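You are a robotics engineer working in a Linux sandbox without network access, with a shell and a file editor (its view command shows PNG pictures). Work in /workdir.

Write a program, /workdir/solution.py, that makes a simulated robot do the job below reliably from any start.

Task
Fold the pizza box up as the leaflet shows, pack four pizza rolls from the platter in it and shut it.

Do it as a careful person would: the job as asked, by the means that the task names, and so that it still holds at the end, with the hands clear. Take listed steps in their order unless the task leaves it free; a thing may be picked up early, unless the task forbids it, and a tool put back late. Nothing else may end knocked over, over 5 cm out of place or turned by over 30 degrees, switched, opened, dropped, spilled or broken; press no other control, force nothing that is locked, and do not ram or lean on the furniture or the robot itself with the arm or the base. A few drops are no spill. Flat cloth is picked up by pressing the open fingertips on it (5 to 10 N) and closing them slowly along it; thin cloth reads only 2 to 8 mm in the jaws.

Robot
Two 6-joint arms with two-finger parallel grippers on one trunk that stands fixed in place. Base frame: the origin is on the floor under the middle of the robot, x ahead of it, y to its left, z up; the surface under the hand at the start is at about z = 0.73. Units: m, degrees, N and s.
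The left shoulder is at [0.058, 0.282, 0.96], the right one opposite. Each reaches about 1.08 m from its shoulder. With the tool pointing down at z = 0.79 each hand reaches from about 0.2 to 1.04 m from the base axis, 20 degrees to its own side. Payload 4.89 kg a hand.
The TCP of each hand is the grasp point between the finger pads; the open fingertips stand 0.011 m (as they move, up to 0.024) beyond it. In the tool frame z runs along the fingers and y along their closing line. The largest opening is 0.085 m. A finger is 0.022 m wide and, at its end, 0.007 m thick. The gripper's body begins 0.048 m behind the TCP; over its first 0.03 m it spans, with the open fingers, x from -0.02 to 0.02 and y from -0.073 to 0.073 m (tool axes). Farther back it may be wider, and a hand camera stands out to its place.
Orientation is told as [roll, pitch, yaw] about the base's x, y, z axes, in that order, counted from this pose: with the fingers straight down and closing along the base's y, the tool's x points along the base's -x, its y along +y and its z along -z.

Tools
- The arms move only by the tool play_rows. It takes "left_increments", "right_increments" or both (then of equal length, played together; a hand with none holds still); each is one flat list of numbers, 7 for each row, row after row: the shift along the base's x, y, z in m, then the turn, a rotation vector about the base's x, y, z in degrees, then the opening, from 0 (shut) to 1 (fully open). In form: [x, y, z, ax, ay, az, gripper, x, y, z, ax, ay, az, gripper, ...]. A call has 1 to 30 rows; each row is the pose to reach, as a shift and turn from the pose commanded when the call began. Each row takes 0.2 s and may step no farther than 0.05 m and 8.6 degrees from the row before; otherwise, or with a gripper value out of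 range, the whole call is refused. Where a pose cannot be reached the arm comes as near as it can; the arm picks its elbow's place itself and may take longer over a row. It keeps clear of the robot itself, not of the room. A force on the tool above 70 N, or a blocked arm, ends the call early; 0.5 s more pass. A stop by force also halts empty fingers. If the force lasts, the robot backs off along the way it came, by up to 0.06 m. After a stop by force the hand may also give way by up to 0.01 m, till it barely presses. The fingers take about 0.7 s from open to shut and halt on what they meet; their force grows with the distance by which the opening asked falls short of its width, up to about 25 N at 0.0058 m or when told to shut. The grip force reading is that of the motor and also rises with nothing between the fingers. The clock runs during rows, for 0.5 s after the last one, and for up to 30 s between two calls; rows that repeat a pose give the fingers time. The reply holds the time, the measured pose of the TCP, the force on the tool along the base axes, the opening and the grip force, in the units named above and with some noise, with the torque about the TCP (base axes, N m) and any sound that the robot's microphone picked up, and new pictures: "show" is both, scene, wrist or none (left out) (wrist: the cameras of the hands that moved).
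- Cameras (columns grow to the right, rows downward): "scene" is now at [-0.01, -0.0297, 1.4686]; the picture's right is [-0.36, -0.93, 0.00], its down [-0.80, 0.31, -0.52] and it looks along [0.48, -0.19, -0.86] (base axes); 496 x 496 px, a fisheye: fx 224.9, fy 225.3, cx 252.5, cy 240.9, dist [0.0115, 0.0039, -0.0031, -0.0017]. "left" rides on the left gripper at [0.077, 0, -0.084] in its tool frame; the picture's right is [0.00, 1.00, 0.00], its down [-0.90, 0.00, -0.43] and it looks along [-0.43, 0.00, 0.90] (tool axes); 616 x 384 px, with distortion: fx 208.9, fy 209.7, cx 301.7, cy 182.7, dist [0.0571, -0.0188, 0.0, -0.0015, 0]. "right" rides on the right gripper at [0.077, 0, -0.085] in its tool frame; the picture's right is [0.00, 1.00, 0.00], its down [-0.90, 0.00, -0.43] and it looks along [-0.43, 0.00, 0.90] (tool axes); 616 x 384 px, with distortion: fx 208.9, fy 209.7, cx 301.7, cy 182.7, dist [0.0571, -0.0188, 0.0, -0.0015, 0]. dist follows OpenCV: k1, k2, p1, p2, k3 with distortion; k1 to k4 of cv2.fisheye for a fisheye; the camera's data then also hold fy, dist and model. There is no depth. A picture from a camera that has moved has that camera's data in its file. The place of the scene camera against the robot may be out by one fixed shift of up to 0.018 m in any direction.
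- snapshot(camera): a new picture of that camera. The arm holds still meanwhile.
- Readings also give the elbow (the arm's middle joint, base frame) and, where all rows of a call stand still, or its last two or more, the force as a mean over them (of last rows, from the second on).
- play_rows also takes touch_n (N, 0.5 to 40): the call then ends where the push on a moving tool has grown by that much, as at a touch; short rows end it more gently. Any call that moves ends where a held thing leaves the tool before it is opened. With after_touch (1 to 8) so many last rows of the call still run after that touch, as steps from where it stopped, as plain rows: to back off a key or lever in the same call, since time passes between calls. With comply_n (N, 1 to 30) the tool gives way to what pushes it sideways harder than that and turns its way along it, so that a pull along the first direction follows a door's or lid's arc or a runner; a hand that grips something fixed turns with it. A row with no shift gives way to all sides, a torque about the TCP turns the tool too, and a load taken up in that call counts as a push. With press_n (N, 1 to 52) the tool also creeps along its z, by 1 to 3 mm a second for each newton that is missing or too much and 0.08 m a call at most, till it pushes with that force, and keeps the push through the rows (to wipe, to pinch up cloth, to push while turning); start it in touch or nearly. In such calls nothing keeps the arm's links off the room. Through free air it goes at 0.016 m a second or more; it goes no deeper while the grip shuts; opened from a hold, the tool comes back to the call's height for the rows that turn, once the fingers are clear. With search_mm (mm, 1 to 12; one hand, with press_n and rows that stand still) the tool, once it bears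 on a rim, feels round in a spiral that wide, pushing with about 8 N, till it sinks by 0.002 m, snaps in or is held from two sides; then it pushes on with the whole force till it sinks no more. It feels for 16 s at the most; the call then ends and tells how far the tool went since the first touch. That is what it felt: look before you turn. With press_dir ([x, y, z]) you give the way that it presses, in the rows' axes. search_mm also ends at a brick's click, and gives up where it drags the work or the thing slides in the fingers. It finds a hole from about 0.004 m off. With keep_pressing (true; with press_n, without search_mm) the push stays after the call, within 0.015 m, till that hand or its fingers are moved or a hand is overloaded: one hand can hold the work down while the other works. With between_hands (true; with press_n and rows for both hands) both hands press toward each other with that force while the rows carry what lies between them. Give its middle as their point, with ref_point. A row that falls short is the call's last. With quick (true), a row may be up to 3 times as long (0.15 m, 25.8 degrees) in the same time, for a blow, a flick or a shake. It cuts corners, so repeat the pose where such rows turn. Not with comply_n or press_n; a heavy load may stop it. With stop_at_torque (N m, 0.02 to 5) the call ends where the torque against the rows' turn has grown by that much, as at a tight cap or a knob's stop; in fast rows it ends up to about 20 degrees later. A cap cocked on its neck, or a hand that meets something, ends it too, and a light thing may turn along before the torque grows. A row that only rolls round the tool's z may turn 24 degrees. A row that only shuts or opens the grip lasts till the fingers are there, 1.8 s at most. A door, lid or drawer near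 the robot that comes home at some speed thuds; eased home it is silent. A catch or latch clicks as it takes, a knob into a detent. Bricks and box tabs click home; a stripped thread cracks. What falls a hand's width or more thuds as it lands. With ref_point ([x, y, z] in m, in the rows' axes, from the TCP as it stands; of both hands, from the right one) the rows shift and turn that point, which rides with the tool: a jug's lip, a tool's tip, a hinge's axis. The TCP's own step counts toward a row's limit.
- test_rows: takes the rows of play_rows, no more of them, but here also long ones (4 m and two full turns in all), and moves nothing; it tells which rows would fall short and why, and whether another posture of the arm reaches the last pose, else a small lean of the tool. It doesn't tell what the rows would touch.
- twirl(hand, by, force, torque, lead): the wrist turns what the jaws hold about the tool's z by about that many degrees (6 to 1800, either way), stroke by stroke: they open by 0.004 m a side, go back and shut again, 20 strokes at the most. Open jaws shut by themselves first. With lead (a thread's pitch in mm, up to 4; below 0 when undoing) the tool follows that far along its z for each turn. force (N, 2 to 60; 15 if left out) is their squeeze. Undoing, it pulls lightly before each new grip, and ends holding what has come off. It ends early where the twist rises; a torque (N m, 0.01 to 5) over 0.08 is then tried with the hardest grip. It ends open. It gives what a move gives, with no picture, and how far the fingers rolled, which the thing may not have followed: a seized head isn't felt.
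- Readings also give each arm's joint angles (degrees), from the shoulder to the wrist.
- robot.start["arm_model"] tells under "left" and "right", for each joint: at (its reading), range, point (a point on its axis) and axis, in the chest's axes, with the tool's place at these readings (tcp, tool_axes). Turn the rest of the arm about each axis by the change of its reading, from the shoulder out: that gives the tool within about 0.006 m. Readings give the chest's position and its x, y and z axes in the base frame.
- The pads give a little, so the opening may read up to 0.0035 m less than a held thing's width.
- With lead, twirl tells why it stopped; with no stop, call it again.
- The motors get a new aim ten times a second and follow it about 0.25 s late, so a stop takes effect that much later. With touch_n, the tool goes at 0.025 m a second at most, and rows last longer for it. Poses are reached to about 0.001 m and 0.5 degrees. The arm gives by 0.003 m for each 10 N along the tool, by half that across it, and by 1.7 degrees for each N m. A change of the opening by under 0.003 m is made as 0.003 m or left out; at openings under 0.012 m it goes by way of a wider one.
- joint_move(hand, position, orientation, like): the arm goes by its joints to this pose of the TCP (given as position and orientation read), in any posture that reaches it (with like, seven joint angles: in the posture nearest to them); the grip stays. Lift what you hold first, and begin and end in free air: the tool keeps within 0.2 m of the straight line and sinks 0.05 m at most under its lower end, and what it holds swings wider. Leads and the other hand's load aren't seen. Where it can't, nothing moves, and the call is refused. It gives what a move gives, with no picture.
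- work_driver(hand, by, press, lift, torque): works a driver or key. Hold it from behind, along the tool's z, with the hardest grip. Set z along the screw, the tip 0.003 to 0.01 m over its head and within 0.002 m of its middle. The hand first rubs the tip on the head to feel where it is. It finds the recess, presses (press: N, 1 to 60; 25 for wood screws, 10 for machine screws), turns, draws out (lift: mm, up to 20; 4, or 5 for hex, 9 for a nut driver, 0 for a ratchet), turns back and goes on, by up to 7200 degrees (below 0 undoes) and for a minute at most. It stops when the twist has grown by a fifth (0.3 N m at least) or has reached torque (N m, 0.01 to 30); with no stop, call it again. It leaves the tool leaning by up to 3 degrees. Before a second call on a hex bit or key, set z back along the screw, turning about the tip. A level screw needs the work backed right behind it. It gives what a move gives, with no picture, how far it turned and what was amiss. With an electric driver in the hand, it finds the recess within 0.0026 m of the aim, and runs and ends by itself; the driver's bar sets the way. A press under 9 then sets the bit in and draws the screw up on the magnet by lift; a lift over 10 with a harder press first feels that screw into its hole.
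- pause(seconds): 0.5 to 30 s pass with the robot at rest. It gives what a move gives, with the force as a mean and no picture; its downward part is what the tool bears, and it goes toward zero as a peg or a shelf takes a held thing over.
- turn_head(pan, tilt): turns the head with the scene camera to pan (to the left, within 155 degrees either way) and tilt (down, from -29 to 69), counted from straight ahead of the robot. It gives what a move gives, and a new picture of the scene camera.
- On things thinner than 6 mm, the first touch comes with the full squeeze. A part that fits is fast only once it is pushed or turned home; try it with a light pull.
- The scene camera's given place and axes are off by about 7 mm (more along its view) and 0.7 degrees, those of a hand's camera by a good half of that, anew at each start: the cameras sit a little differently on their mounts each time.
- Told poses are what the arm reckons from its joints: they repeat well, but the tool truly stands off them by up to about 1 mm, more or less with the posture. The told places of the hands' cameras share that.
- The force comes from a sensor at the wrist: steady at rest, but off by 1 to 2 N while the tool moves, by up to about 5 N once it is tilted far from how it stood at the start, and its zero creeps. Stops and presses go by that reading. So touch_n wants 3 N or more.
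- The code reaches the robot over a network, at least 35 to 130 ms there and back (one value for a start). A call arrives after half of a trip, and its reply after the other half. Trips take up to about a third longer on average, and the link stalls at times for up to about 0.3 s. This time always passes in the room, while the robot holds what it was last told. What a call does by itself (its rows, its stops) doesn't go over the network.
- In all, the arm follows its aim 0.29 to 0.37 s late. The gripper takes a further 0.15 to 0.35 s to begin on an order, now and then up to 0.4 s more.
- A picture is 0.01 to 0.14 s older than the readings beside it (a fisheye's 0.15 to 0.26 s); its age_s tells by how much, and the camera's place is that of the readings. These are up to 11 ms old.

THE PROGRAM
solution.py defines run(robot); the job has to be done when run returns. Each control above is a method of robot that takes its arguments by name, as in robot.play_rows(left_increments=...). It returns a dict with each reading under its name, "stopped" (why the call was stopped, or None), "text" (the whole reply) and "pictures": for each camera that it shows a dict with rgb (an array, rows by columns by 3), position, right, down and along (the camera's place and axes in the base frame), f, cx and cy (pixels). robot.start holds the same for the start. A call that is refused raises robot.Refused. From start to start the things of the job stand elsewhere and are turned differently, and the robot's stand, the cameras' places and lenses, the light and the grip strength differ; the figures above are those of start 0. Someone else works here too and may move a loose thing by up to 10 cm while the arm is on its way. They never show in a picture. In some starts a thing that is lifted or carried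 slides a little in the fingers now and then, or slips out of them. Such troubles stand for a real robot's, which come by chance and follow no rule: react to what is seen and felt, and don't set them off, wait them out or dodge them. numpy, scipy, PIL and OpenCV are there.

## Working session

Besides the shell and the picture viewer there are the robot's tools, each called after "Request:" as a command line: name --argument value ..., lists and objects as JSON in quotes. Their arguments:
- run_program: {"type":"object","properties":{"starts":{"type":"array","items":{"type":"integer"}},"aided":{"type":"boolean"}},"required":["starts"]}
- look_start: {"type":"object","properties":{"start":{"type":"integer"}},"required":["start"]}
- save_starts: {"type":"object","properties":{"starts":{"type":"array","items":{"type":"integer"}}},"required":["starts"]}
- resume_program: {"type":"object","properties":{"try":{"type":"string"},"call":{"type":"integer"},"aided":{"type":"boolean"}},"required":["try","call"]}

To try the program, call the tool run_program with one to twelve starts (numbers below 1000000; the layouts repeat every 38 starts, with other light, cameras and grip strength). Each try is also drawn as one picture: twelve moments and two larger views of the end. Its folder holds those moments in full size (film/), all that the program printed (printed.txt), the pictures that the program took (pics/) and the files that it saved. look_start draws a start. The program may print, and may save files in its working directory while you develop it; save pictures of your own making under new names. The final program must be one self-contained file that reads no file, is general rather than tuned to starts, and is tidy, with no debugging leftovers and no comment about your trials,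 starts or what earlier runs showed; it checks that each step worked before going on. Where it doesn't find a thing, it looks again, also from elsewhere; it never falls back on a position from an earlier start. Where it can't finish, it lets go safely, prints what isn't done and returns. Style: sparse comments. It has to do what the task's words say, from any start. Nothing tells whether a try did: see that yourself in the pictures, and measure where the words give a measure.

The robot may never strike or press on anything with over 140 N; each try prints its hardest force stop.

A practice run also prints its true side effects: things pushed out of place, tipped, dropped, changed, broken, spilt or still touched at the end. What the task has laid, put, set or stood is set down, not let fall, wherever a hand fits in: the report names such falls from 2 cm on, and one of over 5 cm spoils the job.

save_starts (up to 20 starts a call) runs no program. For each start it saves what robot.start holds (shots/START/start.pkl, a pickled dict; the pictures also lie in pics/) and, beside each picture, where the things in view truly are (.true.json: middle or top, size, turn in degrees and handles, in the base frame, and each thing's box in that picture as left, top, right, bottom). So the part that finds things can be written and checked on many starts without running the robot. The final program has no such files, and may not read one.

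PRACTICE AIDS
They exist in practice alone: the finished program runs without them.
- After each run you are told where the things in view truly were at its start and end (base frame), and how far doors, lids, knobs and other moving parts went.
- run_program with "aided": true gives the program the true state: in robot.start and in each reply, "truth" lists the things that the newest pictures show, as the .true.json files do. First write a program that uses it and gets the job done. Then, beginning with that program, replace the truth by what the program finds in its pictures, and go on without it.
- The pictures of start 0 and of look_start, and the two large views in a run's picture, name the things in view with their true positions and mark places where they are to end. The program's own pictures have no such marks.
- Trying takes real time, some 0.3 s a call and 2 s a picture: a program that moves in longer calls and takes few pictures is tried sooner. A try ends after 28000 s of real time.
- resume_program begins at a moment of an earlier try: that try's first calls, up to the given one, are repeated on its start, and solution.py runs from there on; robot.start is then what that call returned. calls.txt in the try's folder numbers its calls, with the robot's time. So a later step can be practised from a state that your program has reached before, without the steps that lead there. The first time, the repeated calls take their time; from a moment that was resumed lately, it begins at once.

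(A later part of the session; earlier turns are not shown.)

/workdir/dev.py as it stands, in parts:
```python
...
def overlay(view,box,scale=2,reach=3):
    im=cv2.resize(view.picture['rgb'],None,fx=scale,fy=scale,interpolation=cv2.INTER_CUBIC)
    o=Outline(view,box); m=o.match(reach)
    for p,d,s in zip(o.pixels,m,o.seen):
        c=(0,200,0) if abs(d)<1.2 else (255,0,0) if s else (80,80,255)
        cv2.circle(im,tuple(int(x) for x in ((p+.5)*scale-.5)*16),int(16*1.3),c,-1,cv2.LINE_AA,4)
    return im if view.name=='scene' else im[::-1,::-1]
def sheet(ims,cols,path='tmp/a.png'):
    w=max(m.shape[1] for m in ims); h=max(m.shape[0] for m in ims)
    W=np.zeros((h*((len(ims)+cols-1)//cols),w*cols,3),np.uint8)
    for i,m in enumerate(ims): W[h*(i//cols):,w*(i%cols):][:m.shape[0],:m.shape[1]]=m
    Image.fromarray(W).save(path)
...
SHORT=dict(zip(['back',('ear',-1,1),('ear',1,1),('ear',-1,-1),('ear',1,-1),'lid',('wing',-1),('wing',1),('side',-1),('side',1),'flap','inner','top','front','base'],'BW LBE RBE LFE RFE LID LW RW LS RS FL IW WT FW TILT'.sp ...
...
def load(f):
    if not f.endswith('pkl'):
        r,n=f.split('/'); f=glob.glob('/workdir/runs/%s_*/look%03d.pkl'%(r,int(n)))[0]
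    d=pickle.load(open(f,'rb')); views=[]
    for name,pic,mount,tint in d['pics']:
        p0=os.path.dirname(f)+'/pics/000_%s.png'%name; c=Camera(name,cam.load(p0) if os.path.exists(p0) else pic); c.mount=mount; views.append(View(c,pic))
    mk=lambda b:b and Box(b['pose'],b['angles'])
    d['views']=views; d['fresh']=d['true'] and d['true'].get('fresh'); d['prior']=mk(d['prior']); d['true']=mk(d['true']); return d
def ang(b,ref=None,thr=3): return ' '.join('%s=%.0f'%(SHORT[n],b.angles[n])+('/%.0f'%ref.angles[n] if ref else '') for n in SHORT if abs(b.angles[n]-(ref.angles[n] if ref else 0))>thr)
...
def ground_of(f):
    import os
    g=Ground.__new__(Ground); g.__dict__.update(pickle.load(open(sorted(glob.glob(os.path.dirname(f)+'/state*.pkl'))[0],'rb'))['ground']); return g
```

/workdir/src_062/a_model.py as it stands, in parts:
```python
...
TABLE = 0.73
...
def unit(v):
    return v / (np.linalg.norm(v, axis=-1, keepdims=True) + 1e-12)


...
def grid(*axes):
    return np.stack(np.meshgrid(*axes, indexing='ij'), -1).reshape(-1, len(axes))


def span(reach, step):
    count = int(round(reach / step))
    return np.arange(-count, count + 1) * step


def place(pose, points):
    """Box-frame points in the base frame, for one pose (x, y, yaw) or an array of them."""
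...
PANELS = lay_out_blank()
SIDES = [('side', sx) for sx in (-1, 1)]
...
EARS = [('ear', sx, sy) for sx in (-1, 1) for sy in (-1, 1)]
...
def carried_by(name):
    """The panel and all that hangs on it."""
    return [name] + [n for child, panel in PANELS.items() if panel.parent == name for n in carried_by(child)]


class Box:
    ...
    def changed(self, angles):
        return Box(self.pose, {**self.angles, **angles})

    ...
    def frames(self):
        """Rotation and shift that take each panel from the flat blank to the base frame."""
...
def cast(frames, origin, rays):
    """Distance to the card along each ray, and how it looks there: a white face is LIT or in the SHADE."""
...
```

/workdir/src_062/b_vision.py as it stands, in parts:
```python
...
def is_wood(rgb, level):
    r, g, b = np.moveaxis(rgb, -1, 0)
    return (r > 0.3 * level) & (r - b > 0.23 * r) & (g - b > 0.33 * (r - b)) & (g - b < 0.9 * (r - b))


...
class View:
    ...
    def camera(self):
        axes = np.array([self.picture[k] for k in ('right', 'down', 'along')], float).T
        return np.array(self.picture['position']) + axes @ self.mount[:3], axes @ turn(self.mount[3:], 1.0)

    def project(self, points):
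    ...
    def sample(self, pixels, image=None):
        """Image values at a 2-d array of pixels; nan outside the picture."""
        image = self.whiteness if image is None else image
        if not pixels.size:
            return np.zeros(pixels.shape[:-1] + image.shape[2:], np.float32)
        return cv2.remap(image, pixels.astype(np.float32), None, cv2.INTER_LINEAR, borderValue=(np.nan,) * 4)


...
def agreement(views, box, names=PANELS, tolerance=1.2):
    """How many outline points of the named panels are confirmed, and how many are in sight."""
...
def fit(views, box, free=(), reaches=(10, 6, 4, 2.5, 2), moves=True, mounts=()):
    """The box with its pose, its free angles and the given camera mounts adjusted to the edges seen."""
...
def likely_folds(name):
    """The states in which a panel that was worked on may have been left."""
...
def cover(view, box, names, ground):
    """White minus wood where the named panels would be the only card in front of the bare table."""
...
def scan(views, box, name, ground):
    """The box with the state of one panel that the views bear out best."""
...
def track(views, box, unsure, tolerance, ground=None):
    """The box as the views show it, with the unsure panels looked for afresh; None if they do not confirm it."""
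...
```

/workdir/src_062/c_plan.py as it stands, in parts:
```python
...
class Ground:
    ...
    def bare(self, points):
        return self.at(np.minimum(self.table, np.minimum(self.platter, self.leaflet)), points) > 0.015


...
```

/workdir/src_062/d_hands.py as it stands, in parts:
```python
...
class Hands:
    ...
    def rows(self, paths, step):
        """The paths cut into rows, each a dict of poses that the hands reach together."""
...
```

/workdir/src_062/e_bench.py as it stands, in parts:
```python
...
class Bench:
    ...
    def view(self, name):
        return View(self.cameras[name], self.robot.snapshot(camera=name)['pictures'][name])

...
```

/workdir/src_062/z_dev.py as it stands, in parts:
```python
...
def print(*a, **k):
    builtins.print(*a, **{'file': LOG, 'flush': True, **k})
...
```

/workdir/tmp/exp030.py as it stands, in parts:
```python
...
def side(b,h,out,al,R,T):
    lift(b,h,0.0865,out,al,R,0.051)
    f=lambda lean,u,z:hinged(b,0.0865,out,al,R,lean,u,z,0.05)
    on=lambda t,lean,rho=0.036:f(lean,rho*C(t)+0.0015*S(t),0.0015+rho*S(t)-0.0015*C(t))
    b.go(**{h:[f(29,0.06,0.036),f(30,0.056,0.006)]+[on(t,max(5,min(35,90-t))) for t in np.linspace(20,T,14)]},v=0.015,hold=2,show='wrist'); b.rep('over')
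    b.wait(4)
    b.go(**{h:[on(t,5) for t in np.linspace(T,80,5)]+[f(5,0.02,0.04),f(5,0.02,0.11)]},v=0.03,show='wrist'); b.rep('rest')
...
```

```bash
cd /workdir; export OMP_NUM_THREADS=1; cat runs/062_start183/log.txt | cut -c1-170 | head -90; cat > t26.py <<'E'
from dev import *
ims=[]
for n in (60,148):
    d=load('runs/062_start183/look%03d.pkl'%n)
    print(n,d['who'],d['names'],ang(d['prior']),'|',ang(d['true']))
    for v in d['views']: ims.append(overlay(v,d['true'],scale=1 if 0 else 2)[::1,::1])
ims=[cv2.resize(m,None,fx=.75,fy=.75,interpolation=cv2.INTER_AREA) for m in ims]
sheet(ims,2)
E
python3 t26.py
```

```text
[0] #0 t0 place the blank 
  #4 t8 survey 362/411 err 2.7 -3.7 -0.3 0.5s
  #7 t12 slide_blank 151/184 err -1.9 -0.5 -0.7 0.6s
  #14 t26 slide_blank 153/175 err 1.6 -2.8 0.3 0.6s
[1] #26 t38 raise the left side [  0.612  -0.191 150.11 ]
  #29 t41 hold 300/301 err -0.4 0.1 -0.2 0.1s
  #33 t46 hold 222/225 err -0.3 0.2 -0.3 0.1s
  #46 t80 inspect 167/179 err -0.2 0.4 -0.3 LBE=-13/-13 LFE=-14/-13 LS=88/87 0.8s
[2] #46 t80 raise the right side [  0.612  -0.191 149.928]
  #60 t114 inspect 106/133 err -1.3 -0.5 -0.5 RBE=-12/-24 RFE=-12/-24 RS=63/89 BAD 1.7s
raise the right side: a side does not stay up
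  #68 t128 look_again 328/330 err -0.7 -0.2 -0.3 RBE=-23/-24 RFE=-21/-24 RS=89/89 1.1s
  #71 t131 hold 232/238 err -0.3 -0.2 -0.2 RBE=-23/-24 RFE=-22/-24 RS=90/89 0.9s
  #75 t136 hold 165/168 err -0.7 -0.3 -0.3 RBE=-23/-24 RFE=-22/-24 RS=89/89 0.9s
  #82 t158 inspect 107/142 err -0.7 -0.3 -0.3 RBE=-24/-27 RFE=-12/-28 RS=60/91 BAD 1.8s
raise the right side: a side does not stay up
  #90 t172 look_again 339/340 err -0.7 -0.4 -0.2 RBE=-26/-27 RFE=-12/-28 RS=91/91 BAD 0.8s
  #93 t176 hold 238/242 err -0.1 -0.2 -0.1 RBE=-27/-27 RFE=-26/-28 RS=92/91 0.9s
  #97 t180 hold 161/165 err -0.9 -0.3 -0.3 RBE=-27/-27 RFE=-26/-28 RS=91/91 1.3s
  #104 t201 inspect 102/118 err -1.3 -0.4 -0.4 RBE=-12/-31 RFE=-12/-31 RS=80/92 BAD 1.7s
[3] #104 t201 fold in the left back ear [  0.611  -0.19  150.374]
  #113 t221 inspect 100/120 err -1.0 -0.5 -0.3 LBE=87/88 RBE=-12/-31 RFE=-12/-31 RS=80/92 0.4s
[4] #113 t221 fold in the right back ear [  0.611  -0.19  150.346]
  #122 t240 inspect 153/163 err -1.1 0.0 -0.4 RBE=86/88 RFE=-12/-31 0.3s
[5] #122 t240 fold in the left front ear [  0.612  -0.191 150.379]
  #126 t246 hold 238/255 err -0.3 0.2 -0.2 RFE=-12/-31 0.1s
  #130 t250 hold 126/138 err -0.0 0.2 -0.3 RFE=-12/-31 0.2s
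  #139 t269 inspect 118/132 err -0.6 0.5 -0.4 LFE=86/88 RFE=-12/-31 0.3s
[6] #139 t269 fold in the right front ear [  0.611  -0.191 150.494]
  #148 t288 inspect 118/143 err -0.3 0.2 -0.6 RFE=84/3 BAD 0.4s
[7] #148 t288 raise the front wall [  0.611  -0.191 150.733]
raise the front wall: the card slipped off the finger
  #163 t319 look_again 339/365 err -0.8 -0.4 -0.4 RBE=84/88 RFE=81/4 FW=0/0 0.6s
  #166 t322 hold 246/284 err -0.6 -0.0 -0.3 RFE=80/4 FW=0/0 0.8s
  #170 t327 hold 137/169 err -0.5 0.3 -0.5 RFE=78/4 IW=0/4 FW=0/0 0.6s
  #186 t369 raise_front 62/117 err -2.2 -46.2 -0.5 RFE=76/12 RS=89/42 IW=4/50 WT=100/1 FW=0/9 BAD 1.4s
raise the front wall: the front wall does not stay up
  #194 t384 look_again 255/312 err -1.0 0.1 -0.3 RFE=75/12 IW=5/50 WT=51/1 FW=0/9 1.6s
  #197 t388 slide_by_side 102/153 err -0.6 -0.4 0.1 RFE=75/12 RS=89/43 IW=4/50 WT=55/1 FW=0/9 1.3s
  #204 t401 slide_by_side 105/159 err -0.9 0.2 -0.2 RFE=75/12 RS=89/43 IW=4/50 WT=54/1 FW=0/9 1.8s
  #207 t405 hold 192/270 err -1.6 -0.8 -0.5 RBE=83/87 RFE=74/12 RS=89/43 IW=4/50 WT=55/1 FW=0/9 1.2s
  #211 t410 hold 106/155 err -0.9 -1.9 -0.8 RBE=82/87 RFE=73/12 RS=92/43 IW=5/50 WT=55/1 FW=0/9 1.3s
   #213 raise_front.bend stopped in row 20 (right hand): the force on the tool passed its limit at 74 N (the readin
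raise the front wall: a hand was stopped: stopped in row 20 (right hand): the force on the tool passed its limit at 74 N (the readings are from after the stop); the comma
  #221 t435 look_again 271/331 err -1.5 -0.1 -0.4 RBE=81/86 RFE=76/14 IW=4/50 WT=55/1 FW=0/11 BAD 1.8s
  #224 t441 slide_by_side 95/144 err -1.0 -0.8 -0.3 RBE=82/86 RFE=76/14 RS=91/44 IW=3/50 WT=59/1 FW=0/11 BAD 2.4s
  #231 t456 slide_by_side 99/151 err -1.0 -1.1 -0.2 RBE=82/86 RFE=74/14 RS=89/44 IW=4/50 WT=100/1 FW=0/10 BAD 1.8s
  #234 t460 hold 184/275 err -1.4 -0.7 -0.3 RFE=74/14 RS=89/44 IW=3/50 WT=58/1 FW=0/10 BAD 2.0s
  #238 t466 hold 107/156 err -0.9 -2.3 -0.8 RBE=82/86 RFE=72/14 RS=91/44 IW=3/50 WT=59/1 FW=0/10 BAD 1.3s
   #240 raise_front.bend stopped in row 19 (right hand): the force on the tool passed its limit at 85 N (the readin
raise the front wall: a hand was stopped: stopped in row 19 (right hand): the force on the tool passed its limit at 85 N (the readings are from after the stop); the comma
Not done: raise the front wall
60 inspect [('ear', 1, 1), ('side', 1), ('ear', 1, -1)] LBE=-13 RBE=-12 LFE=-14 RFE=-12 LS=88 RS=88 | LBE=-13 RBE=-24 LFE=-13 RFE=-24 LS=87 RS=89
148 inspect [('ear', 1, -1)] LBE=88 RBE=88 LFE=86 RFE=87 LS=87 RS=90 | LBE=88 RBE=88 LFE=88 RFE=3 LS=87 RS=92
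```

View /workdir/tmp/a.png

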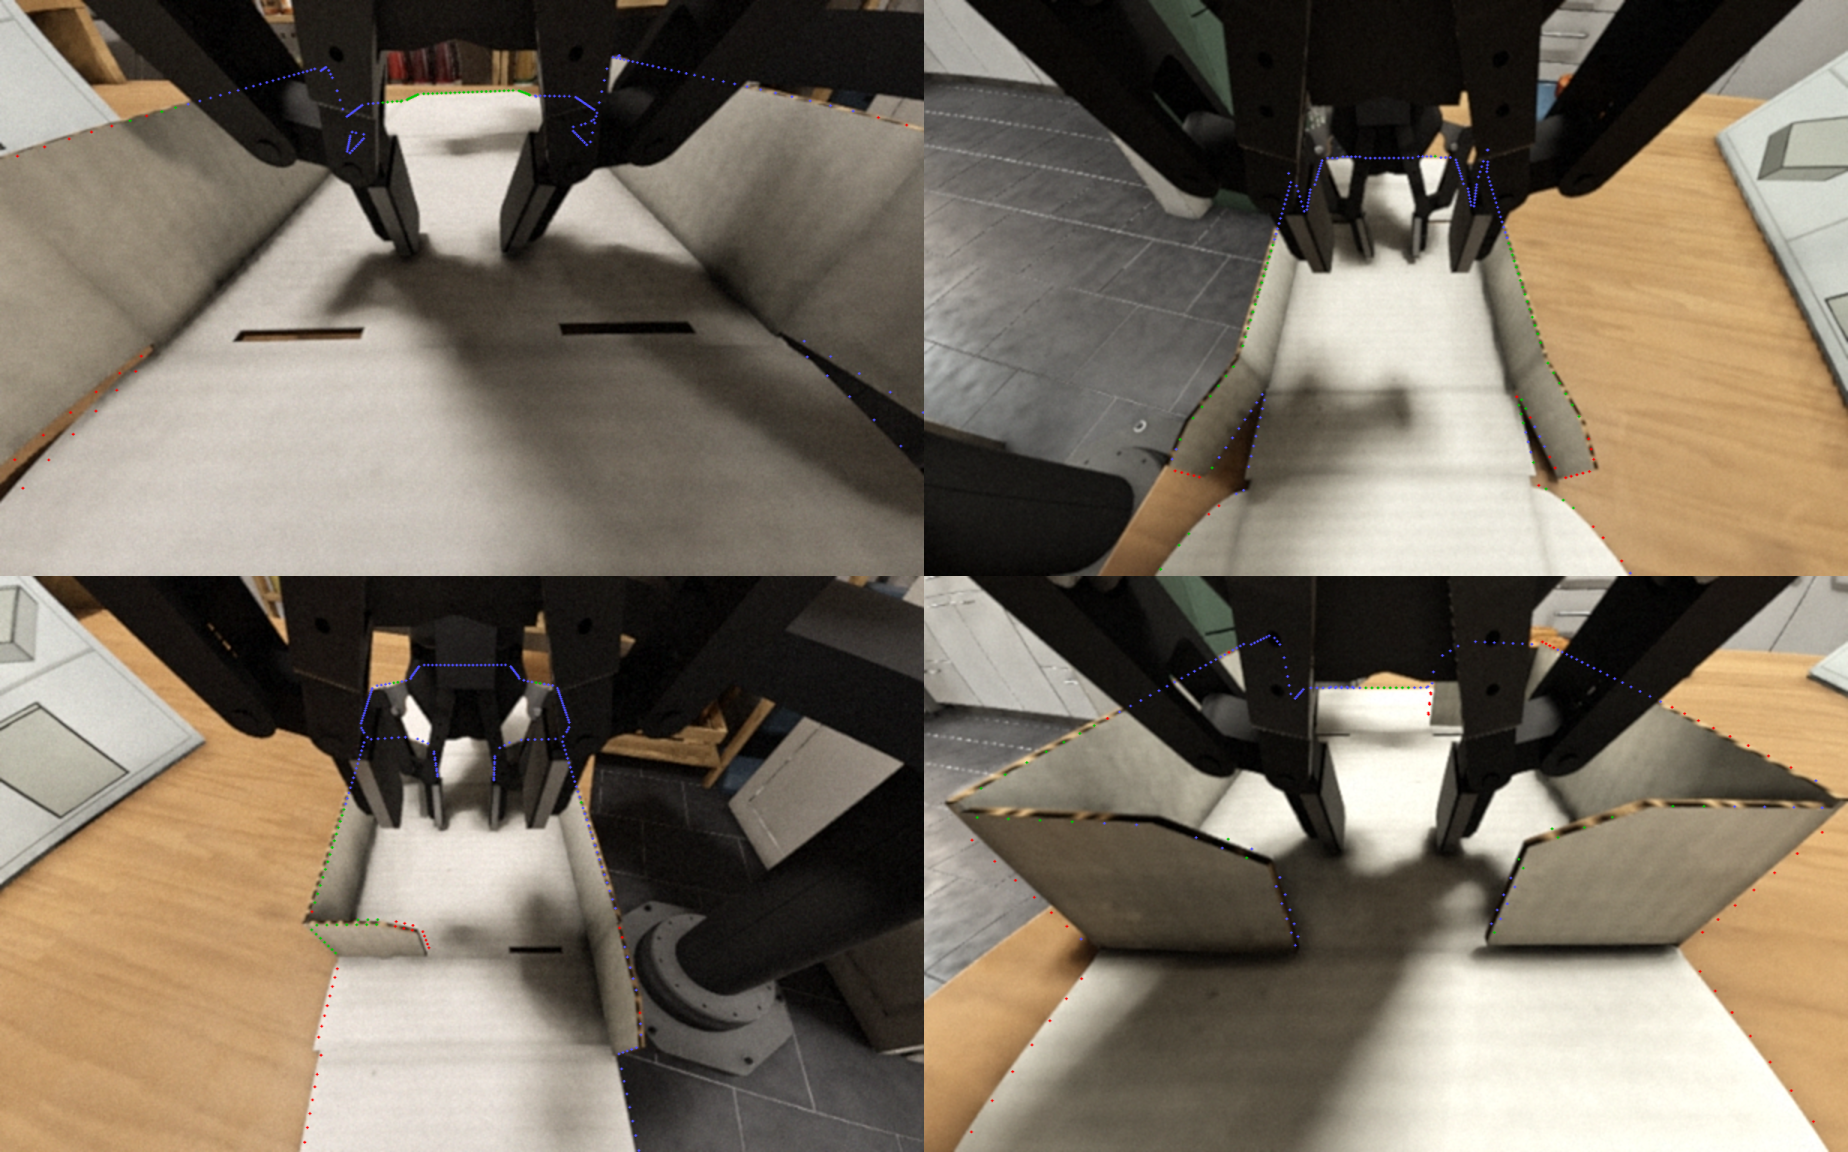

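```bash
cd /workdir; export OMP_NUM_THREADS=1; cat > t27.py <<'E'
from dev import *
for n,name in ((60,('side',1)),(82,('side',1)),(104,('side',1)),(148,('ear',1,-1)),(163,('ear',1,-1)),(139,('ear',-1,-1))):
    f='runs/062_start183/look%03d.pkl'%n; d=load(f); g=ground_of(f); views=d['views']
    box=fit(views,d['prior'],reaches=np.array([6,2])+2.0); names=carried_by(name)
    print(n,name,ang(box))
    for a in likely_folds(name)[::2]:
        c=box.changed(a); fo,se=agreement(views,c,names,tolerance=2.5); cv=sum(cover(v,c,names,g) for v in views)
        print('  %d: %d/%d c%.0f m%.0f'%(a[name],fo,se,cv,fo-.25*se-.15*abs(a[name]-box.angles[name])+cv),end=';')
    print()
E
python3 t27.py; grep -h -E 'inspect.*(RS|LS)=' runs/06[12]_*/log.txt runs/059_*/log.txt | grep -E 'RBE=-.*RS=|LBE=-.*LS=' | cut -c12-110 | sort -k6 | awk '{print $2,$7,$8,$9,$10}' | head -80 | column -c 200; grep fold_ear runs/062_start183/moves.txt | cut -c1-200
```

```text
60 ('side', 1) LBE=-13 RBE=-12 LFE=-14 RFE=-12 LS=88 RS=88
  0: 3/62 c64 m38;  8: 1/58 c46 m21;  16: 1/56 c49 m26;  24: 1/53 c49 m27;  32: 1/50 c45 m25;  40: 1/48 c46 m28;  48: 1/45 c50 m34;  56: 1/42 c60 m46;  64: 4/14 c57 m53;  72: 2/12 c42 m38;  80: 3/13 c37 m36;  88: 20/23 c34 m48;  96: 0/11 c25 m21;
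82 ('side', 1) LBE=-12 RBE=-12 LFE=-13 RFE=-12 LS=87 RS=88
  0: 2/64 c34 m7;  8: 1/61 c34 m8;  16: 1/58 c41 m16;  24: 0/56 c53 m29;  32: 0/53 c53 m31;  40: 0/50 c46 m26;  48: 0/48 c39 m21;  56: 2/42 c34 m21;  64: 2/13 c49 m44;  72: 2/12 c29 m26;  80: 2/12 c39 m36;  88: 2/12 c33 m32;  96: 2/12 c23 m21;
104 ('side', 1) LBE=-12 RBE=-12 LFE=-12 RFE=-12 LS=87 RS=88
  0: 1/66 c38 m9;  8: 3/63 c38 m13;  16: 1/58 c50 m26;  24: 0/57 c54 m30;  32: 0/53 c57 m35;  40: 0/51 c55 m35;  48: 0/48 c43 m25;  56: 7/39 c33 m26;  64: 1/12 c48 m42;  72: 2/12 c37 m33;  80: 2/12 c44 m42;  88: 2/11 c36 m35;  96: 4/13 c23 m23;
148 ('ear', 1, -1) LBE=88 RBE=88 LFE=86 RFE=87 LS=87 RS=90
  -24: 1/4 c-2 m-19;  -16: 0/2 c-2 m-18;  -8: 0/2 c-1 m-16;  0: 1/2 c-3 m-15;  8: 4/5 c-1 m-10;  16: 4/9 c0 m-9;  24: 1/9 c0 m-11;  32: 1/9 c0 m-10;  40: 0/8 c0 m-9;  48: 0/11 c0 m-9;  56: 0/10 c0 m-7;  64: 1/10 c0 m-5;  72: 0/6 c0 m-4;  80: 2/11 c0 m-2;  88: 1/15 c0 m-3;  96: 1/15 c0 m-4;
163 ('ear', 1, -1) LBE=88 RBE=88 LFE=86 RFE=84 LS=87 RS=93
  -24: 0/0 c-1 m-17;  -16: 0/0 c-2 m-17;  -8: 0/0 c-1 m-15;  0: 0/0 c0 m-13;  8: 0/3 c0 m-12;  16: 0/5 c0 m-11;  24: 0/7 c0 m-11;  32: 0/8 c0 m-10;  40: 0/9 c0 m-9;  48: 1/9 c0 m-7;  56: 0/8 c0 m-6;  64: 0/9 c0 m-5;  72: 5/15 c0 m-1;  80: 9/17 c0 m4;  88: 2/13 c0 m-2;  96: 4/15 c0 m-2;
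139 ('ear', -1, -1) LBE=88 RBE=88 LFE=87 RFE=-12 LS=87 RS=90
  -24: 0/8 c-26 m-44;  -16: 0/8 c-24 m-41;  -8: 0/7 c-23 m-39;  0: 0/5 c-15 m-30;  8: 1/5 c-11 m-23;  16: 0/6 c-7 m-19;  24: 2/10 c-4 m-14;  32: 3/14 c-2 m-11;  40: 3/15 c-1 m-9;  48: 3/17 c-0 m-7;  56: 2/16 c0 m-7;  64: 8/23 c0 m-1;  72: 9/24 c0 m1;  80: 12/24 c0 m5;  88: 33/34 c0 m24;  96: 13/23 c0 m6;
#106 t209 fold_ear L(0.4 -34.6 6.5) F(7.8 -0.7 38.1) g42.0 f9.6 R(-90.6 74.7 20.8) F(0.2 0.4 0.1) g70.8
#107 t211 fold_ear L(0.4 -34.6 6.5) F(7.5 -0.8 38.2) g42.0 f9.6 R(-76.9 62.7 20.6) F(0.1 0.3 -0.7) g23.7
#108 t216 fold_ear.wait L(0.3 -34.6 6.4) F(7.1 -0.7 38.1) g41.6 f9.3 R(-77.1 62.7 20.6) F(-0.2 0.2 -0.6) g23.7
#109 t218 fold_ear L(0.3 -34.6 6.4) F(7.6 -1.2 38.4) g41.6 f9.2 R(-77.2 110.8 20.7) F(-0.6 0.0 -1.1) g23.7
#110 t219 fold_ear L(0.3 -34.6 6.4) F(7.0 -1.0 37.9) g41.6 f9.3 R(-90.5 110.8 68.6) F(-0.5 -0.2 -0.8) g50.4
#115 t228 fold_ear L(0.4 -34.5 6.4) F(6.1 -0.1 39.7) g41.6 f9.1 R(91.0 75.1 21.3) F(-0.9 0.4 -0.4) g70.8
#116 t230 fold_ear L(0.1 -34.5 6.4) F(5.9 -0.3 39.7) g41.6 f9.0 R(77.5 63.5 20.7) F(0.2 0.9 -1.0) g23.9
#117 t235 fold_ear.wait L(0.1 -34.4 6.4) F(5.9 -0.4 39.7) g41.6 f8.5 R(77.4 63.4 20.7) F(0.0 0.8 -1.1) g23.9
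#118 t236 fold_ear L(0.1 -34.4 6.4) F(5.8 -0.7 39.6) g41.6 f9.1 R(77.4 111.0 20.9) F(-0.3 -0.2 -0.6) g23.7
#119 t238 fold_ear L(-0.0 -34.5 6.5) F(5.5 -0.6 39.7) g41.6 f8.7 R(91.3 111.0 69.1) F(-0.1 -0.3 -0.6) g49.6
#127 t248 fold_ear.hold L(-2.2 -135.2 120.3) F(0.6 -0.2 0.7) g50.4 f0.0 R(0.4 34.1 11.9) F(-0.4 -0.7 -0.9) g39.6
#132 t257 fold_ear L(-90.5 -75.2 21.5) F(1.4 -1.1 0.9) g70.4 f0.1 R(-1.0 33.9 6.0) F(3.9 1.5 41.3) g41.6
#133 t259 fold_ear L(-77.2 -63.5 20.7) F(0.5 -0.2 0.4) g23.7 f0.5 R(-1.1 34.0 6.0) F(3.8 1.0 40.7) g41.6
#134 t264 fold_ear.wait L(-77.3 -63.6 20.7) F(0.3 -0.6 0.3) g23.7 f1.0 R(-1.1 33.9 6.0) F(3.7 1.0 40.7) g41.6
#135 t265 fold_ear L(-77.3 -110.9 20.7) F(0.9 -0.5 0.5) g23.7 f0.0 R(-1.1 33.9 6.0) F(3.8 1.7 40.7) g41.6
#136 t266 fold_ear L(-90.7 -111.5 68.5) F(0.2 -0.5 0.1) g50.4 f0.0 R(-1.1 33.9 6.0) F(3.7 1.0 40.4) g41.6
#141 t276 fold_ear L(90.5 -74.5 20.8) F(0.4 -0.8 0.6) g70.4 f0.1 R(-0.3 33.8 6.0) F(3.9 0.6 40.2) g41.6
#142 t277 fold_ear L(77.0 -62.2 20.6) F(0.8 -0.6 0.4) g23.7 f0.1 R(-0.7 33.8 6.1) F(3.6 1.1 40.8) g41.6
#143 t282 fold_ear.wait L(77.0 -62.2 20.6) F(0.7 -0.4 0.5) g23.7 f0.0 R(-0.7 33.8 6.1) F(3.6 0.6 40.8) g41.6
#144 t284 fold_ear L(77.1 -110.6 21.0) F(0.6 -0.5 0.8) g23.7 f0.1 R(-0.7 33.8 6.1) F(3.5 1.2 40.4) g41.6
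#145 t285 fold_ear L(90.4 -111.0 68.1) F(0.5 -0.2 0.7) g49.6 f0.1 R(-0.7 33.8 6.1) F(3.5 0.7 40.7) g41.6bash: column: command not found
```

```bash
cd /workdir; export OMP_NUM_THREADS=1; cat > t28.py <<'E'
from dev import *
import multiprocessing as mp,sys
cv2.setNumThreads(1)
def one(f):
    d=pickle.load(open(f,'rb'))
    if d['who']!='inspect' or not d['true']: return
    names=d['names']; side=[n for n in names if n in SIDES]; ear=[n for n in names if n in EARS]
    if not ear: return
    d=load(f); t=d['true']; g=track(d['views'],d['prior'],set(names),2.0,ground_of(f))
    tag=f.split('/')[1].replace('start','')+'/'+f[-7:-4]
    if g is None: return 'L',tag+' LOST'
    if side:
        n=side[0]; return 'S',tag+' %s %.0f/%.0f ears %.0f/%.0f %d/%d'%(SHORT[n],g.angles[n],t.angles[n],g.angles[ear[0]],t.angles[ear[0]],*agreement(d['views'],g,[n],2))
    n=ear[0]; return 'E',tag+' %s %.0f/%.0f %d/%d'%(SHORT[n],g.angles[n],t.angles[n],*agreement(d['views'],g,[n],2))
fs=[f for r in sys.argv[1:] for f in sorted(glob.glob('runs/%s_*/look*.pkl'%r))]
R=[r for r in mp.Pool(2).map(one,fs,4) if r]
for k in 'LSE':
    L=[b for a,b in R if a==k]
    for i in range(0,len(L),4): print(' | '.join(x.ljust(40 if k=='S' else 28) for x in L[i:i+4]))
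E
python3 t28.py 059 061 062
```

```text
059_102/046 LS 87/86 ears -13/-12 14/16  | 059_102/060 RS 88/88 ears -18/-18 15/16  | 059_106/077 LS 87/86 ears -15/-13 21/22  | 059_106/090 RS 88/88 ears -12/-20 20/20 
059_108/046 LS 86/86 ears -12/-12 20/20  | 059_108/059 RS 89/88 ears -16/-19 15/15  | 059_111/046 LS 86/86 ears -12/-12 14/16  | 059_111/060 RS 88/88 ears -19/-19 16/16 
059_76/046 LS 87/87 ears -13/-13 21/22   | 059_76/060 RS 87/87 ears -12/-15 15/15   | 059_77/046 LS 86/86 ears -14/-12 22/23   | 059_77/059 RS 86/87 ears -12/-14 16/16  
059_78/056 LS 88/86 ears -12/-12 22/22   | 059_78/070 RS 87/87 ears -16/-16 17/17   | 059_83/056 LS 87/87 ears -10/-13 17/19   | 059_83/069 RS 89/88 ears -17/-19 15/15  
059_87/046 LS 87/86 ears -16/-12 18/19   | 059_87/060 RS 89/88 ears -20/-20 16/16   | 059_90/046 LS 87/86 ears -12/-13 16/18   | 059_90/059 RS 88/88 ears -17/-17 16/16  
059_92/046 LS 88/87 ears -14/-14 17/19   | 059_92/060 RS 87/87 ears -16/-16 14/14   | 059_98/046 LS 86/86 ears -13/-11 21/21   | 059_98/059 RS 88/88 ears -19/-19 13/13  
061_155/046 LS 87/86 ears -13/-11 21/22  | 061_155/059 RS 88/88 ears -13/-18 16/16  | 061_157/063 LS 85/85 ears -6/-8 16/18    | 061_157/076 RS 88/88 ears -17/-17 15/15 
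061_158/046 LS 87/87 ears -13/-14 14/16  | 061_158/060 RS 89/88 ears -19/-19 18/18  | 061_160/064 LS 87/86 ears -12/-12 13/15  | 061_160/077 RS 89/89 ears -13/-20 16/16 
061_161/046 LS 86/86 ears -14/-12 24/24  | 061_161/059 RS 87/87 ears -15/-15 16/16  | 061_162/046 LS 87/86 ears -12/-12 20/20  | 061_162/059 RS 87/88 ears -12/-19 17/17 
061_167/046 LS 86/86 ears -11/-11 20/21  | 061_167/059 RS 87/87 ears -16/-16 21/21  | 061_169/046 LS 87/86 ears -12/-12 19/21  | 061_169/059 RS 87/88 ears -12/-17 17/17 
061_171/046 LS 87/87 ears -17/-13 21/22  | 061_171/059 RS 88/89 ears -8/-24 19/19   | 061_172/046 LS 86/86 ears -12/-12 20/22  | 061_172/060 RS 88/87 ears -13/-13 17/17 
061_173/046 LS 87/86 ears -13/-13 14/17  | 061_173/059 RS 89/89 ears -12/-24 16/16  | 062_156/046 LS 87/87 ears -13/-13 15/17  | 062_156/059 RS 88/88 ears -17/-17 17/17 
062_164/046 LS 86/86 ears -11/-12 23/23  | 062_164/059 RS 89/90 ears -27/-27 18/18  | 062_170/046 LS 87/86 ears -13/-12 25/25  | 062_170/059 RS 87/87 ears -13/-14 14/14 
062_175/046 LS 87/87 ears -13/-14 19/20  | 062_175/083 RS 89/89 ears -23/-24 18/18  | 062_177/046 LS 87/86 ears -15/-12 14/16  | 062_177/059 RS 87/88 ears -19/-18 18/18 
062_179/062 LS 87/86 ears -12/-12 24/24  | 062_179/076 RS 87/87 ears -13/-13 17/17  | 062_180/046 LS 87/87 ears -15/-13 17/18  | 062_180/059 RS 89/89 ears -24/-24 17/17 
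062_181/046 LS 87/86 ears -13/-12 20/20  | 062_181/060 RS 87/88 ears -17/-17 16/16  | 062_183/046 LS 88/87 ears -13/-13 18/19  | 062_183/060 RS 63/89 ears -12/-24 2/21  
062_183/082 RS 60/91 ears -24/-27 4/22   | 062_183/104 RS 80/92 ears -12/-31 0/6    | 062_185/046 LS 86/86 ears -12/-12 21/21  | 062_185/059 RS 87/87 ears -12/-16 13/13 
062_188/036 LS 87/86 ears -14/-13 15/18  | 062_188/049 RS 87/88 ears -12/-18 15/15  | 062_189/046 LS 86/86 ears -15/-12 24/24  | 062_189/059 RS 88/88 ears -12/-20 19/19 
059_102/069 LBE 87/88 28/30  | 059_102/078 RBE 87/89 28/29  | 059_102/095 LFE 85/88 34/35  | 059_102/104 RFE 87/89 29/29 
059_106/099 LBE 87/88 26/30  | 059_106/108 RBE 86/88 17/22  | 059_106/125 LFE 86/88 30/32  | 059_106/134 RFE 87/89 28/29 
059_108/068 LBE 87/89 18/27  | 059_108/077 RBE 87/88 18/26  | 059_108/095 LFE 85/87 31/35  | 059_108/104 RFE 88/88 19/20 
059_111/069 LBE 88/89 29/32  | 059_111/078 RBE 87/88 30/31  | 059_111/095 LFE 85/88 32/35  | 059_111/104 RFE 87/88 31/32 
059_76/069 LBE 87/88 25/29   | 059_76/078 RBE 86/87 28/31   | 059_76/095 LFE 86/88 32/34   | 059_76/104 RFE 87/88 21/23  
059_77/068 LBE 87/88 19/24   | 059_77/077 RBE 87/88 15/23   | 059_77/095 LFE 85/87 31/33   | 059_77/104 RFE 87/88 22/23  
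059_78/079 LBE 88/89 28/30   | 059_78/088 RBE 87/88 26/27   | 059_78/105 LFE 85/88 34/34   | 059_78/114 RFE 89/89 19/22  
059_83/078 LBE 88/90 25/29   | 059_83/087 RBE 86/88 30/33   | 059_83/104 LFE 86/87 35/37   | 059_83/113 RFE 88/88 26/29  
059_87/069 LBE 87/88 30/33   | 059_87/078 RBE 86/88 29/31   | 059_87/095 LFE 86/88 35/36   | 059_87/104 RFE 87/88 31/32  
059_90/068 LBE 87/88 22/28   | 059_90/077 RBE 86/88 26/29   | 059_90/095 LFE 86/89 36/36   | 059_90/104 RFE 87/88 32/33  
059_92/069 LBE 88/88 25/29   | 059_92/078 RBE 86/88 25/27   | 059_92/095 LFE 85/88 34/35   | 059_92/104 RFE 86/88 22/25  
059_98/068 LBE 86/88 17/25   | 059_98/077 RBE 86/88 18/26   | 059_98/095 LFE 86/88 32/35   | 059_98/104 RFE 87/88 14/14  
061_155/068 LBE 87/88 25/29  | 061_155/077 RBE 86/88 25/29  | 061_155/095 LFE 87/90 32/32  | 061_155/104 RFE 87/88 29/30 
061_157/085 LBE 86/88 17/24  | 061_157/094 RBE 86/87 16/22  | 061_157/112 LFE 86/88 35/36  | 061_157/121 RFE 86/88 15/16 
061_158/069 LBE 87/88 28/31  | 061_158/078 RBE 86/88 20/24  | 061_158/095 LFE 88/90 32/33  | 061_158/104 RFE 86/88 24/24 
061_160/086 LBE 89/89 29/32  | 061_160/095 RBE 86/88 24/27  | 061_160/112 LFE 86/89 37/38  | 061_160/121 RFE 87/89 27/31 
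061_161/068 LBE 86/87 24/28  | 061_161/077 RBE 83/84 17/21  | 061_161/094 LFE 88/90 29/31  | 061_161/103 RFE 89/88 19/21 
061_162/068 LBE 87/88 32/34  | 061_162/077 RBE 86/88 25/27  | 061_162/094 LFE 87/89 36/36  | 061_162/103 RFE 92/88 10/12 
061_167/068 LBE 87/88 18/26  | 061_167/077 RBE 88/89 22/27  | 061_167/094 LFE 87/89 31/32  | 061_167/103 RFE 87/88 31/32 
061_169/068 LBE 87/87 26/30  | 061_169/077 RBE 87/88 24/25  | 061_169/095 LFE 84/87 31/32  | 061_169/104 RFE 87/88 35/35 
061_171/068 LBE 88/88 29/31  | 061_171/077 RBE 86/88 24/26  | 061_171/094 LFE 87/89 33/33  | 061_171/103 RFE 89/90 32/33 
061_172/069 LBE 86/88 21/26  | 061_172/078 RBE 86/88 18/24  | 061_172/095 LFE 86/88 28/30  | 061_172/104 RFE 88/89 26/28 
061_173/068 LBE 88/89 23/27  | 061_173/077 RBE 86/87 26/27  | 061_173/094 LFE 86/89 29/31  | 061_173/103 RFE 87/89 23/24 
062_156/068 LBE 87/88 28/30  | 062_156/077 RBE 87/88 26/28  | 062_156/094 LFE 86/88 34/36  | 062_156/103 RFE 88/89 27/27 
062_164/068 LBE 88/89 20/25  | 062_164/077 RBE 86/88 21/26  | 062_164/095 LFE 86/88 35/35  | 062_164/104 RFE 86/88 7/8   
062_170/068 LBE 87/88 28/30  | 062_170/077 RBE 86/87 25/26  | 062_170/094 LFE 86/88 28/30  | 062_170/103 RFE 87/88 30/30 
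062_175/092 LBE 87/88 29/31  | 062_175/101 RBE 86/88 27/29  | 062_175/118 LFE 86/88 33/33  | 062_175/127 RFE 87/89 13/14 
062_177/068 LBE 87/87 29/32  | 062_177/077 RBE 86/88 27/30  | 062_177/094 LFE 86/88 31/32  | 062_177/103 RFE 87/88 30/32 
062_179/085 LBE 83/84 28/33  | 062_179/094 RBE 87/88 29/32  | 062_179/111 LFE 88/90 30/31  | 062_179/120 RFE 88/89 23/23 
062_180/068 LBE 88/89 27/30  | 062_180/077 RBE 86/88 24/27  | 062_180/094 LFE 87/88 36/36  | 062_180/103 RFE 88/89 14/15 
062_181/069 LBE 88/89 29/31  | 062_181/078 RBE 86/88 23/25  | 062_181/095 LFE 86/88 36/36  | 062_181/104 RFE 88/88 25/26 
062_183/113 LBE 87/88 26/30  | 062_183/122 RBE 86/88 30/32  | 062_183/139 LFE 86/88 36/37  | 062_183/148 RFE 84/3 0/14   
062_185/068 LBE 86/88 18/23  | 062_185/077 RBE 86/88 23/28  | 062_185/095 LFE 86/88 33/35  | 062_185/104 RFE 86/88 21/21 
062_188/058 LBE 88/89 23/28  | 062_188/067 RBE 85/88 21/26  | 062_188/084 LFE 86/88 35/35  | 062_188/093 RFE 88/89 23/24 
062_189/068 LBE 88/88 29/31  | 062_189/077 RBE 86/88 27/27  | 062_189/094 LFE 85/87 33/33  | 062_189/103 RFE 88/88 27/28 
```

```bash
cd /workdir; export OMP_NUM_THREADS=1; cat > t29.py <<'E'
from dev import *
f='runs/062_start183/look060.pkl'; d=load(f); g=ground_of(f); ims=[]
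pts=place(d['true'].pose,grid(span(.3,.006),span(.4,.006),[0]))
for v in d['views']:
    im=cv2.resize(v.picture['rgb'],None,fx=1.5,fy=1.5,interpolation=cv2.INTER_CUBIC)
    o=v.camera()[0]; px=v.project(pts)[None]; bare=g.bare(pts)
    alone=np.isinf(cast({n:fr for n,fr in d['true'].frames().items() if n not in carried_by(('side',1))},o,unit(pts-o))[0])
    ev=1.0*(v.sample(px)[0]>.6)*bare-is_wood(v.sample(px,v.rgb)[0],v.level)
    for p,e,a,b in zip(px[0],ev,alone,bare):
        if a and (e or b): cv2.circle(im,tuple(int(x) for x in p*1.5),1,(0,200,0) if e>0 else (255,0,0) if e<0 else (0,0,255),-1)
    ims.append(im[::-1,::-1])
sheet(ims,2)
E
python3 t29.py
```

```text
(no output)
```

View /workdir/tmp/a.png

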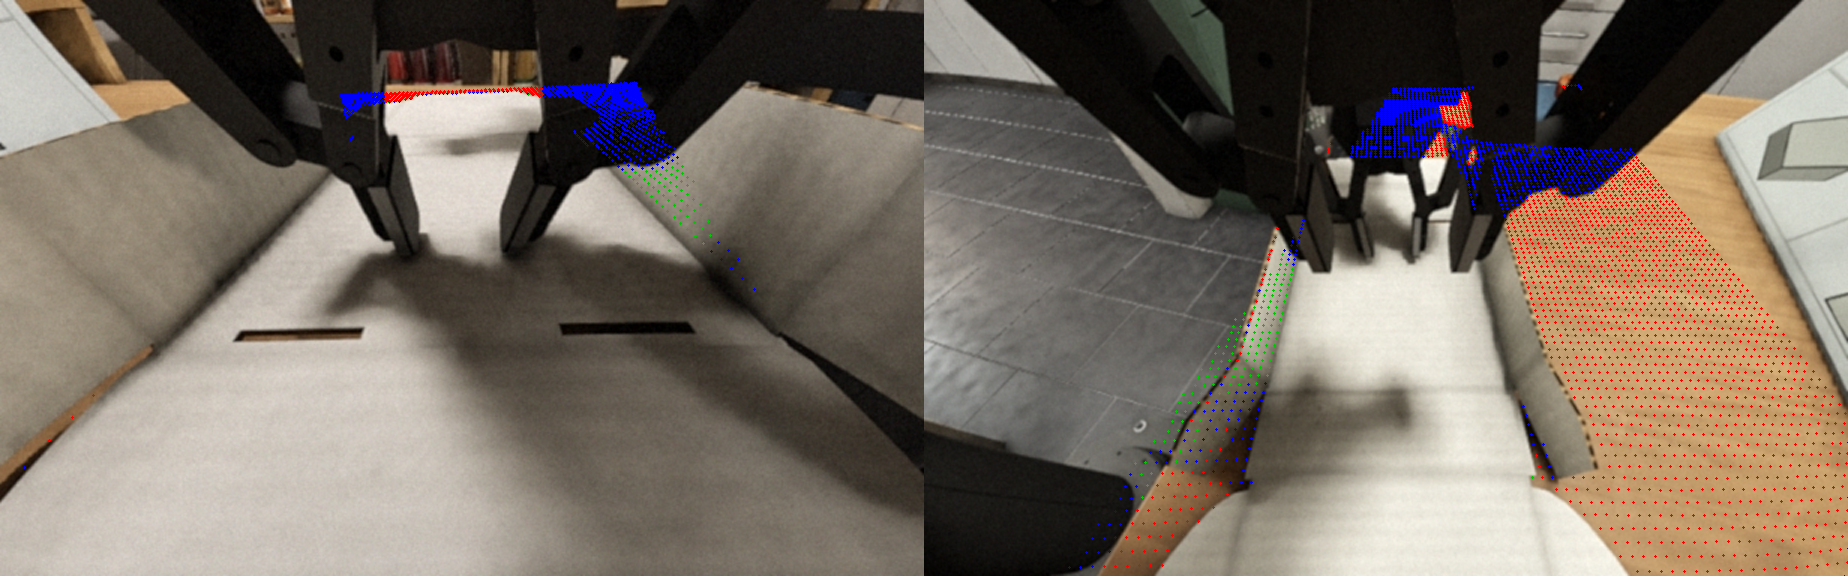

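```bash
cd /workdir; export OMP_NUM_THREADS=1; cat > t30.py <<'E'
from dev import *
import multiprocessing as mp,sys
cv2.setNumThreads(1)
def parts(view, box, names, ground):
    frames, origin = box.frames(), view.camera()[0]
    points = np.vstack([PANELS[name].face @ frames[name][0].T + frames[name][1] for name in names])
    normals = np.vstack([np.tile(frames[name][0][:, 2], (len(PANELS[name].face), 1)) for name in names])
    rays, pixels = unit(points - origin), view.project(points)[None]
    alone = np.isinf(cast({name: frame for name, frame in frames.items() if name not in names}, origin, rays)[0])
    bare = ground.bare(origin + rays * (TABLE - origin[2]) / np.minimum(rays[:, 2:], -0.01))
    w=np.abs((rays * normals).sum(1))*alone
    return ((view.sample(pixels)[0] > 0.6) * bare*w).sum(), (is_wood(view.sample(pixels, view.rgb)[0], view.level)*w).sum()
def one(f):
    d=pickle.load(open(f,'rb'))
    if d['who'] not in('inspect','look_again') or not d['true']: return []
    if not [n for n in d['names'] if n in SIDES+EARS]: return []
    d=load(f); t=d['true']; g=ground_of(f); views=d['views']; out=[]
    box=fit(views,d['prior'],reaches=np.array([6,2])+2.0)
    side=[n for n in d['names'] if n in SIDES]
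    if side: todo=SIDES
    else: todo=[('ear',sx,[n for n in d['names'] if n in EARS][0][2]) for sx in (-1,1)]
    for name in todo:
        if name not in d['fresh']: continue
        names=carried_by(name); rows=[]
        for a in [{}]+likely_folds(name):
            c=box.changed(a); fo,se=agreement(views,c,names,tolerance=2.5); p,n=np.sum([parts(v,c,names,g) for v in views],0)
            rows.append((c.angles[name],fo,se,p,n))
        out.append((f.split('/')[1].replace('start','')+'/'+f[-7:-4]+' '+d['who']+' '+SHORT[name],t.angles[name],np.array(rows)))
    return out
fs=[f for r in sys.argv[1:] for f in sorted(glob.glob('runs/%s_*/look*.pkl'%r))]
R=[x for r in mp.Pool(2).map(one,fs,4) for x in r]
pickle.dump(R,open('tmp/scan.pkl','wb')); print(len(R))
E
python3 t30.py 049 053 059 061 062; cat > t31.py <<'E'
import pickle,numpy as np,itertools
R=pickle.load(open('tmp/scan.pkl','rb'))
def ev(ws,wc,wp,wn,show=False):
    bad=[0,0]
    for tag,t,r in R:
        for k,prior in enumerate((r[0,0], 88 if t<45 else 0)):
            m=r[:,1]-ws*r[:,2]-wc*np.abs(r[:,0]-prior)+wp*r[:,3]-wn*r[:,4]
            a=r[m.argmax(),0]
            if abs(a-t)>(8 if t>45 else 25):
                bad[k]+=1
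                if show: print('  ',tag,'true %.0f prior %.0f got %.0f'%(t,prior,a))
    return bad
print(ev(.25,.15,1,1))
res=sorted((sum(b)+2*b[0],b,p) for p in itertools.product((.25,.4,.55,.7),(.02,.05,.1,.15),(0,.15,.3,.6,1),(0,.3,.6,1)) for b in [ev(*p)])
for x in res[:12]: print(x)
ev(*res[0][2],show=True)
E
python3 t31.py
```

```text
592
[5, 45]
(0, [0, 0], (0.4, 0.02, 0, 0))
(0, [0, 0], (0.4, 0.02, 0.15, 0))
(0, [0, 0], (0.4, 0.02, 0.3, 0))
(1, [0, 1], (0.25, 0.02, 0, 0))
(1, [0, 1], (0.25, 0.02, 0.15, 0))
(1, [0, 1], (0.25, 0.02, 0.15, 0.3))
(1, [0, 1], (0.25, 0.02, 0.3, 0))
(1, [0, 1], (0.25, 0.02, 0.3, 0.3))
(1, [0, 1], (0.4, 0.02, 0.15, 0.3))
(1, [0, 1], (0.4, 0.02, 0.3, 0.3))
(1, [0, 1], (0.55, 0.02, 0.15, 0))
(1, [0, 1], (0.55, 0.02, 0.3, 0))
```

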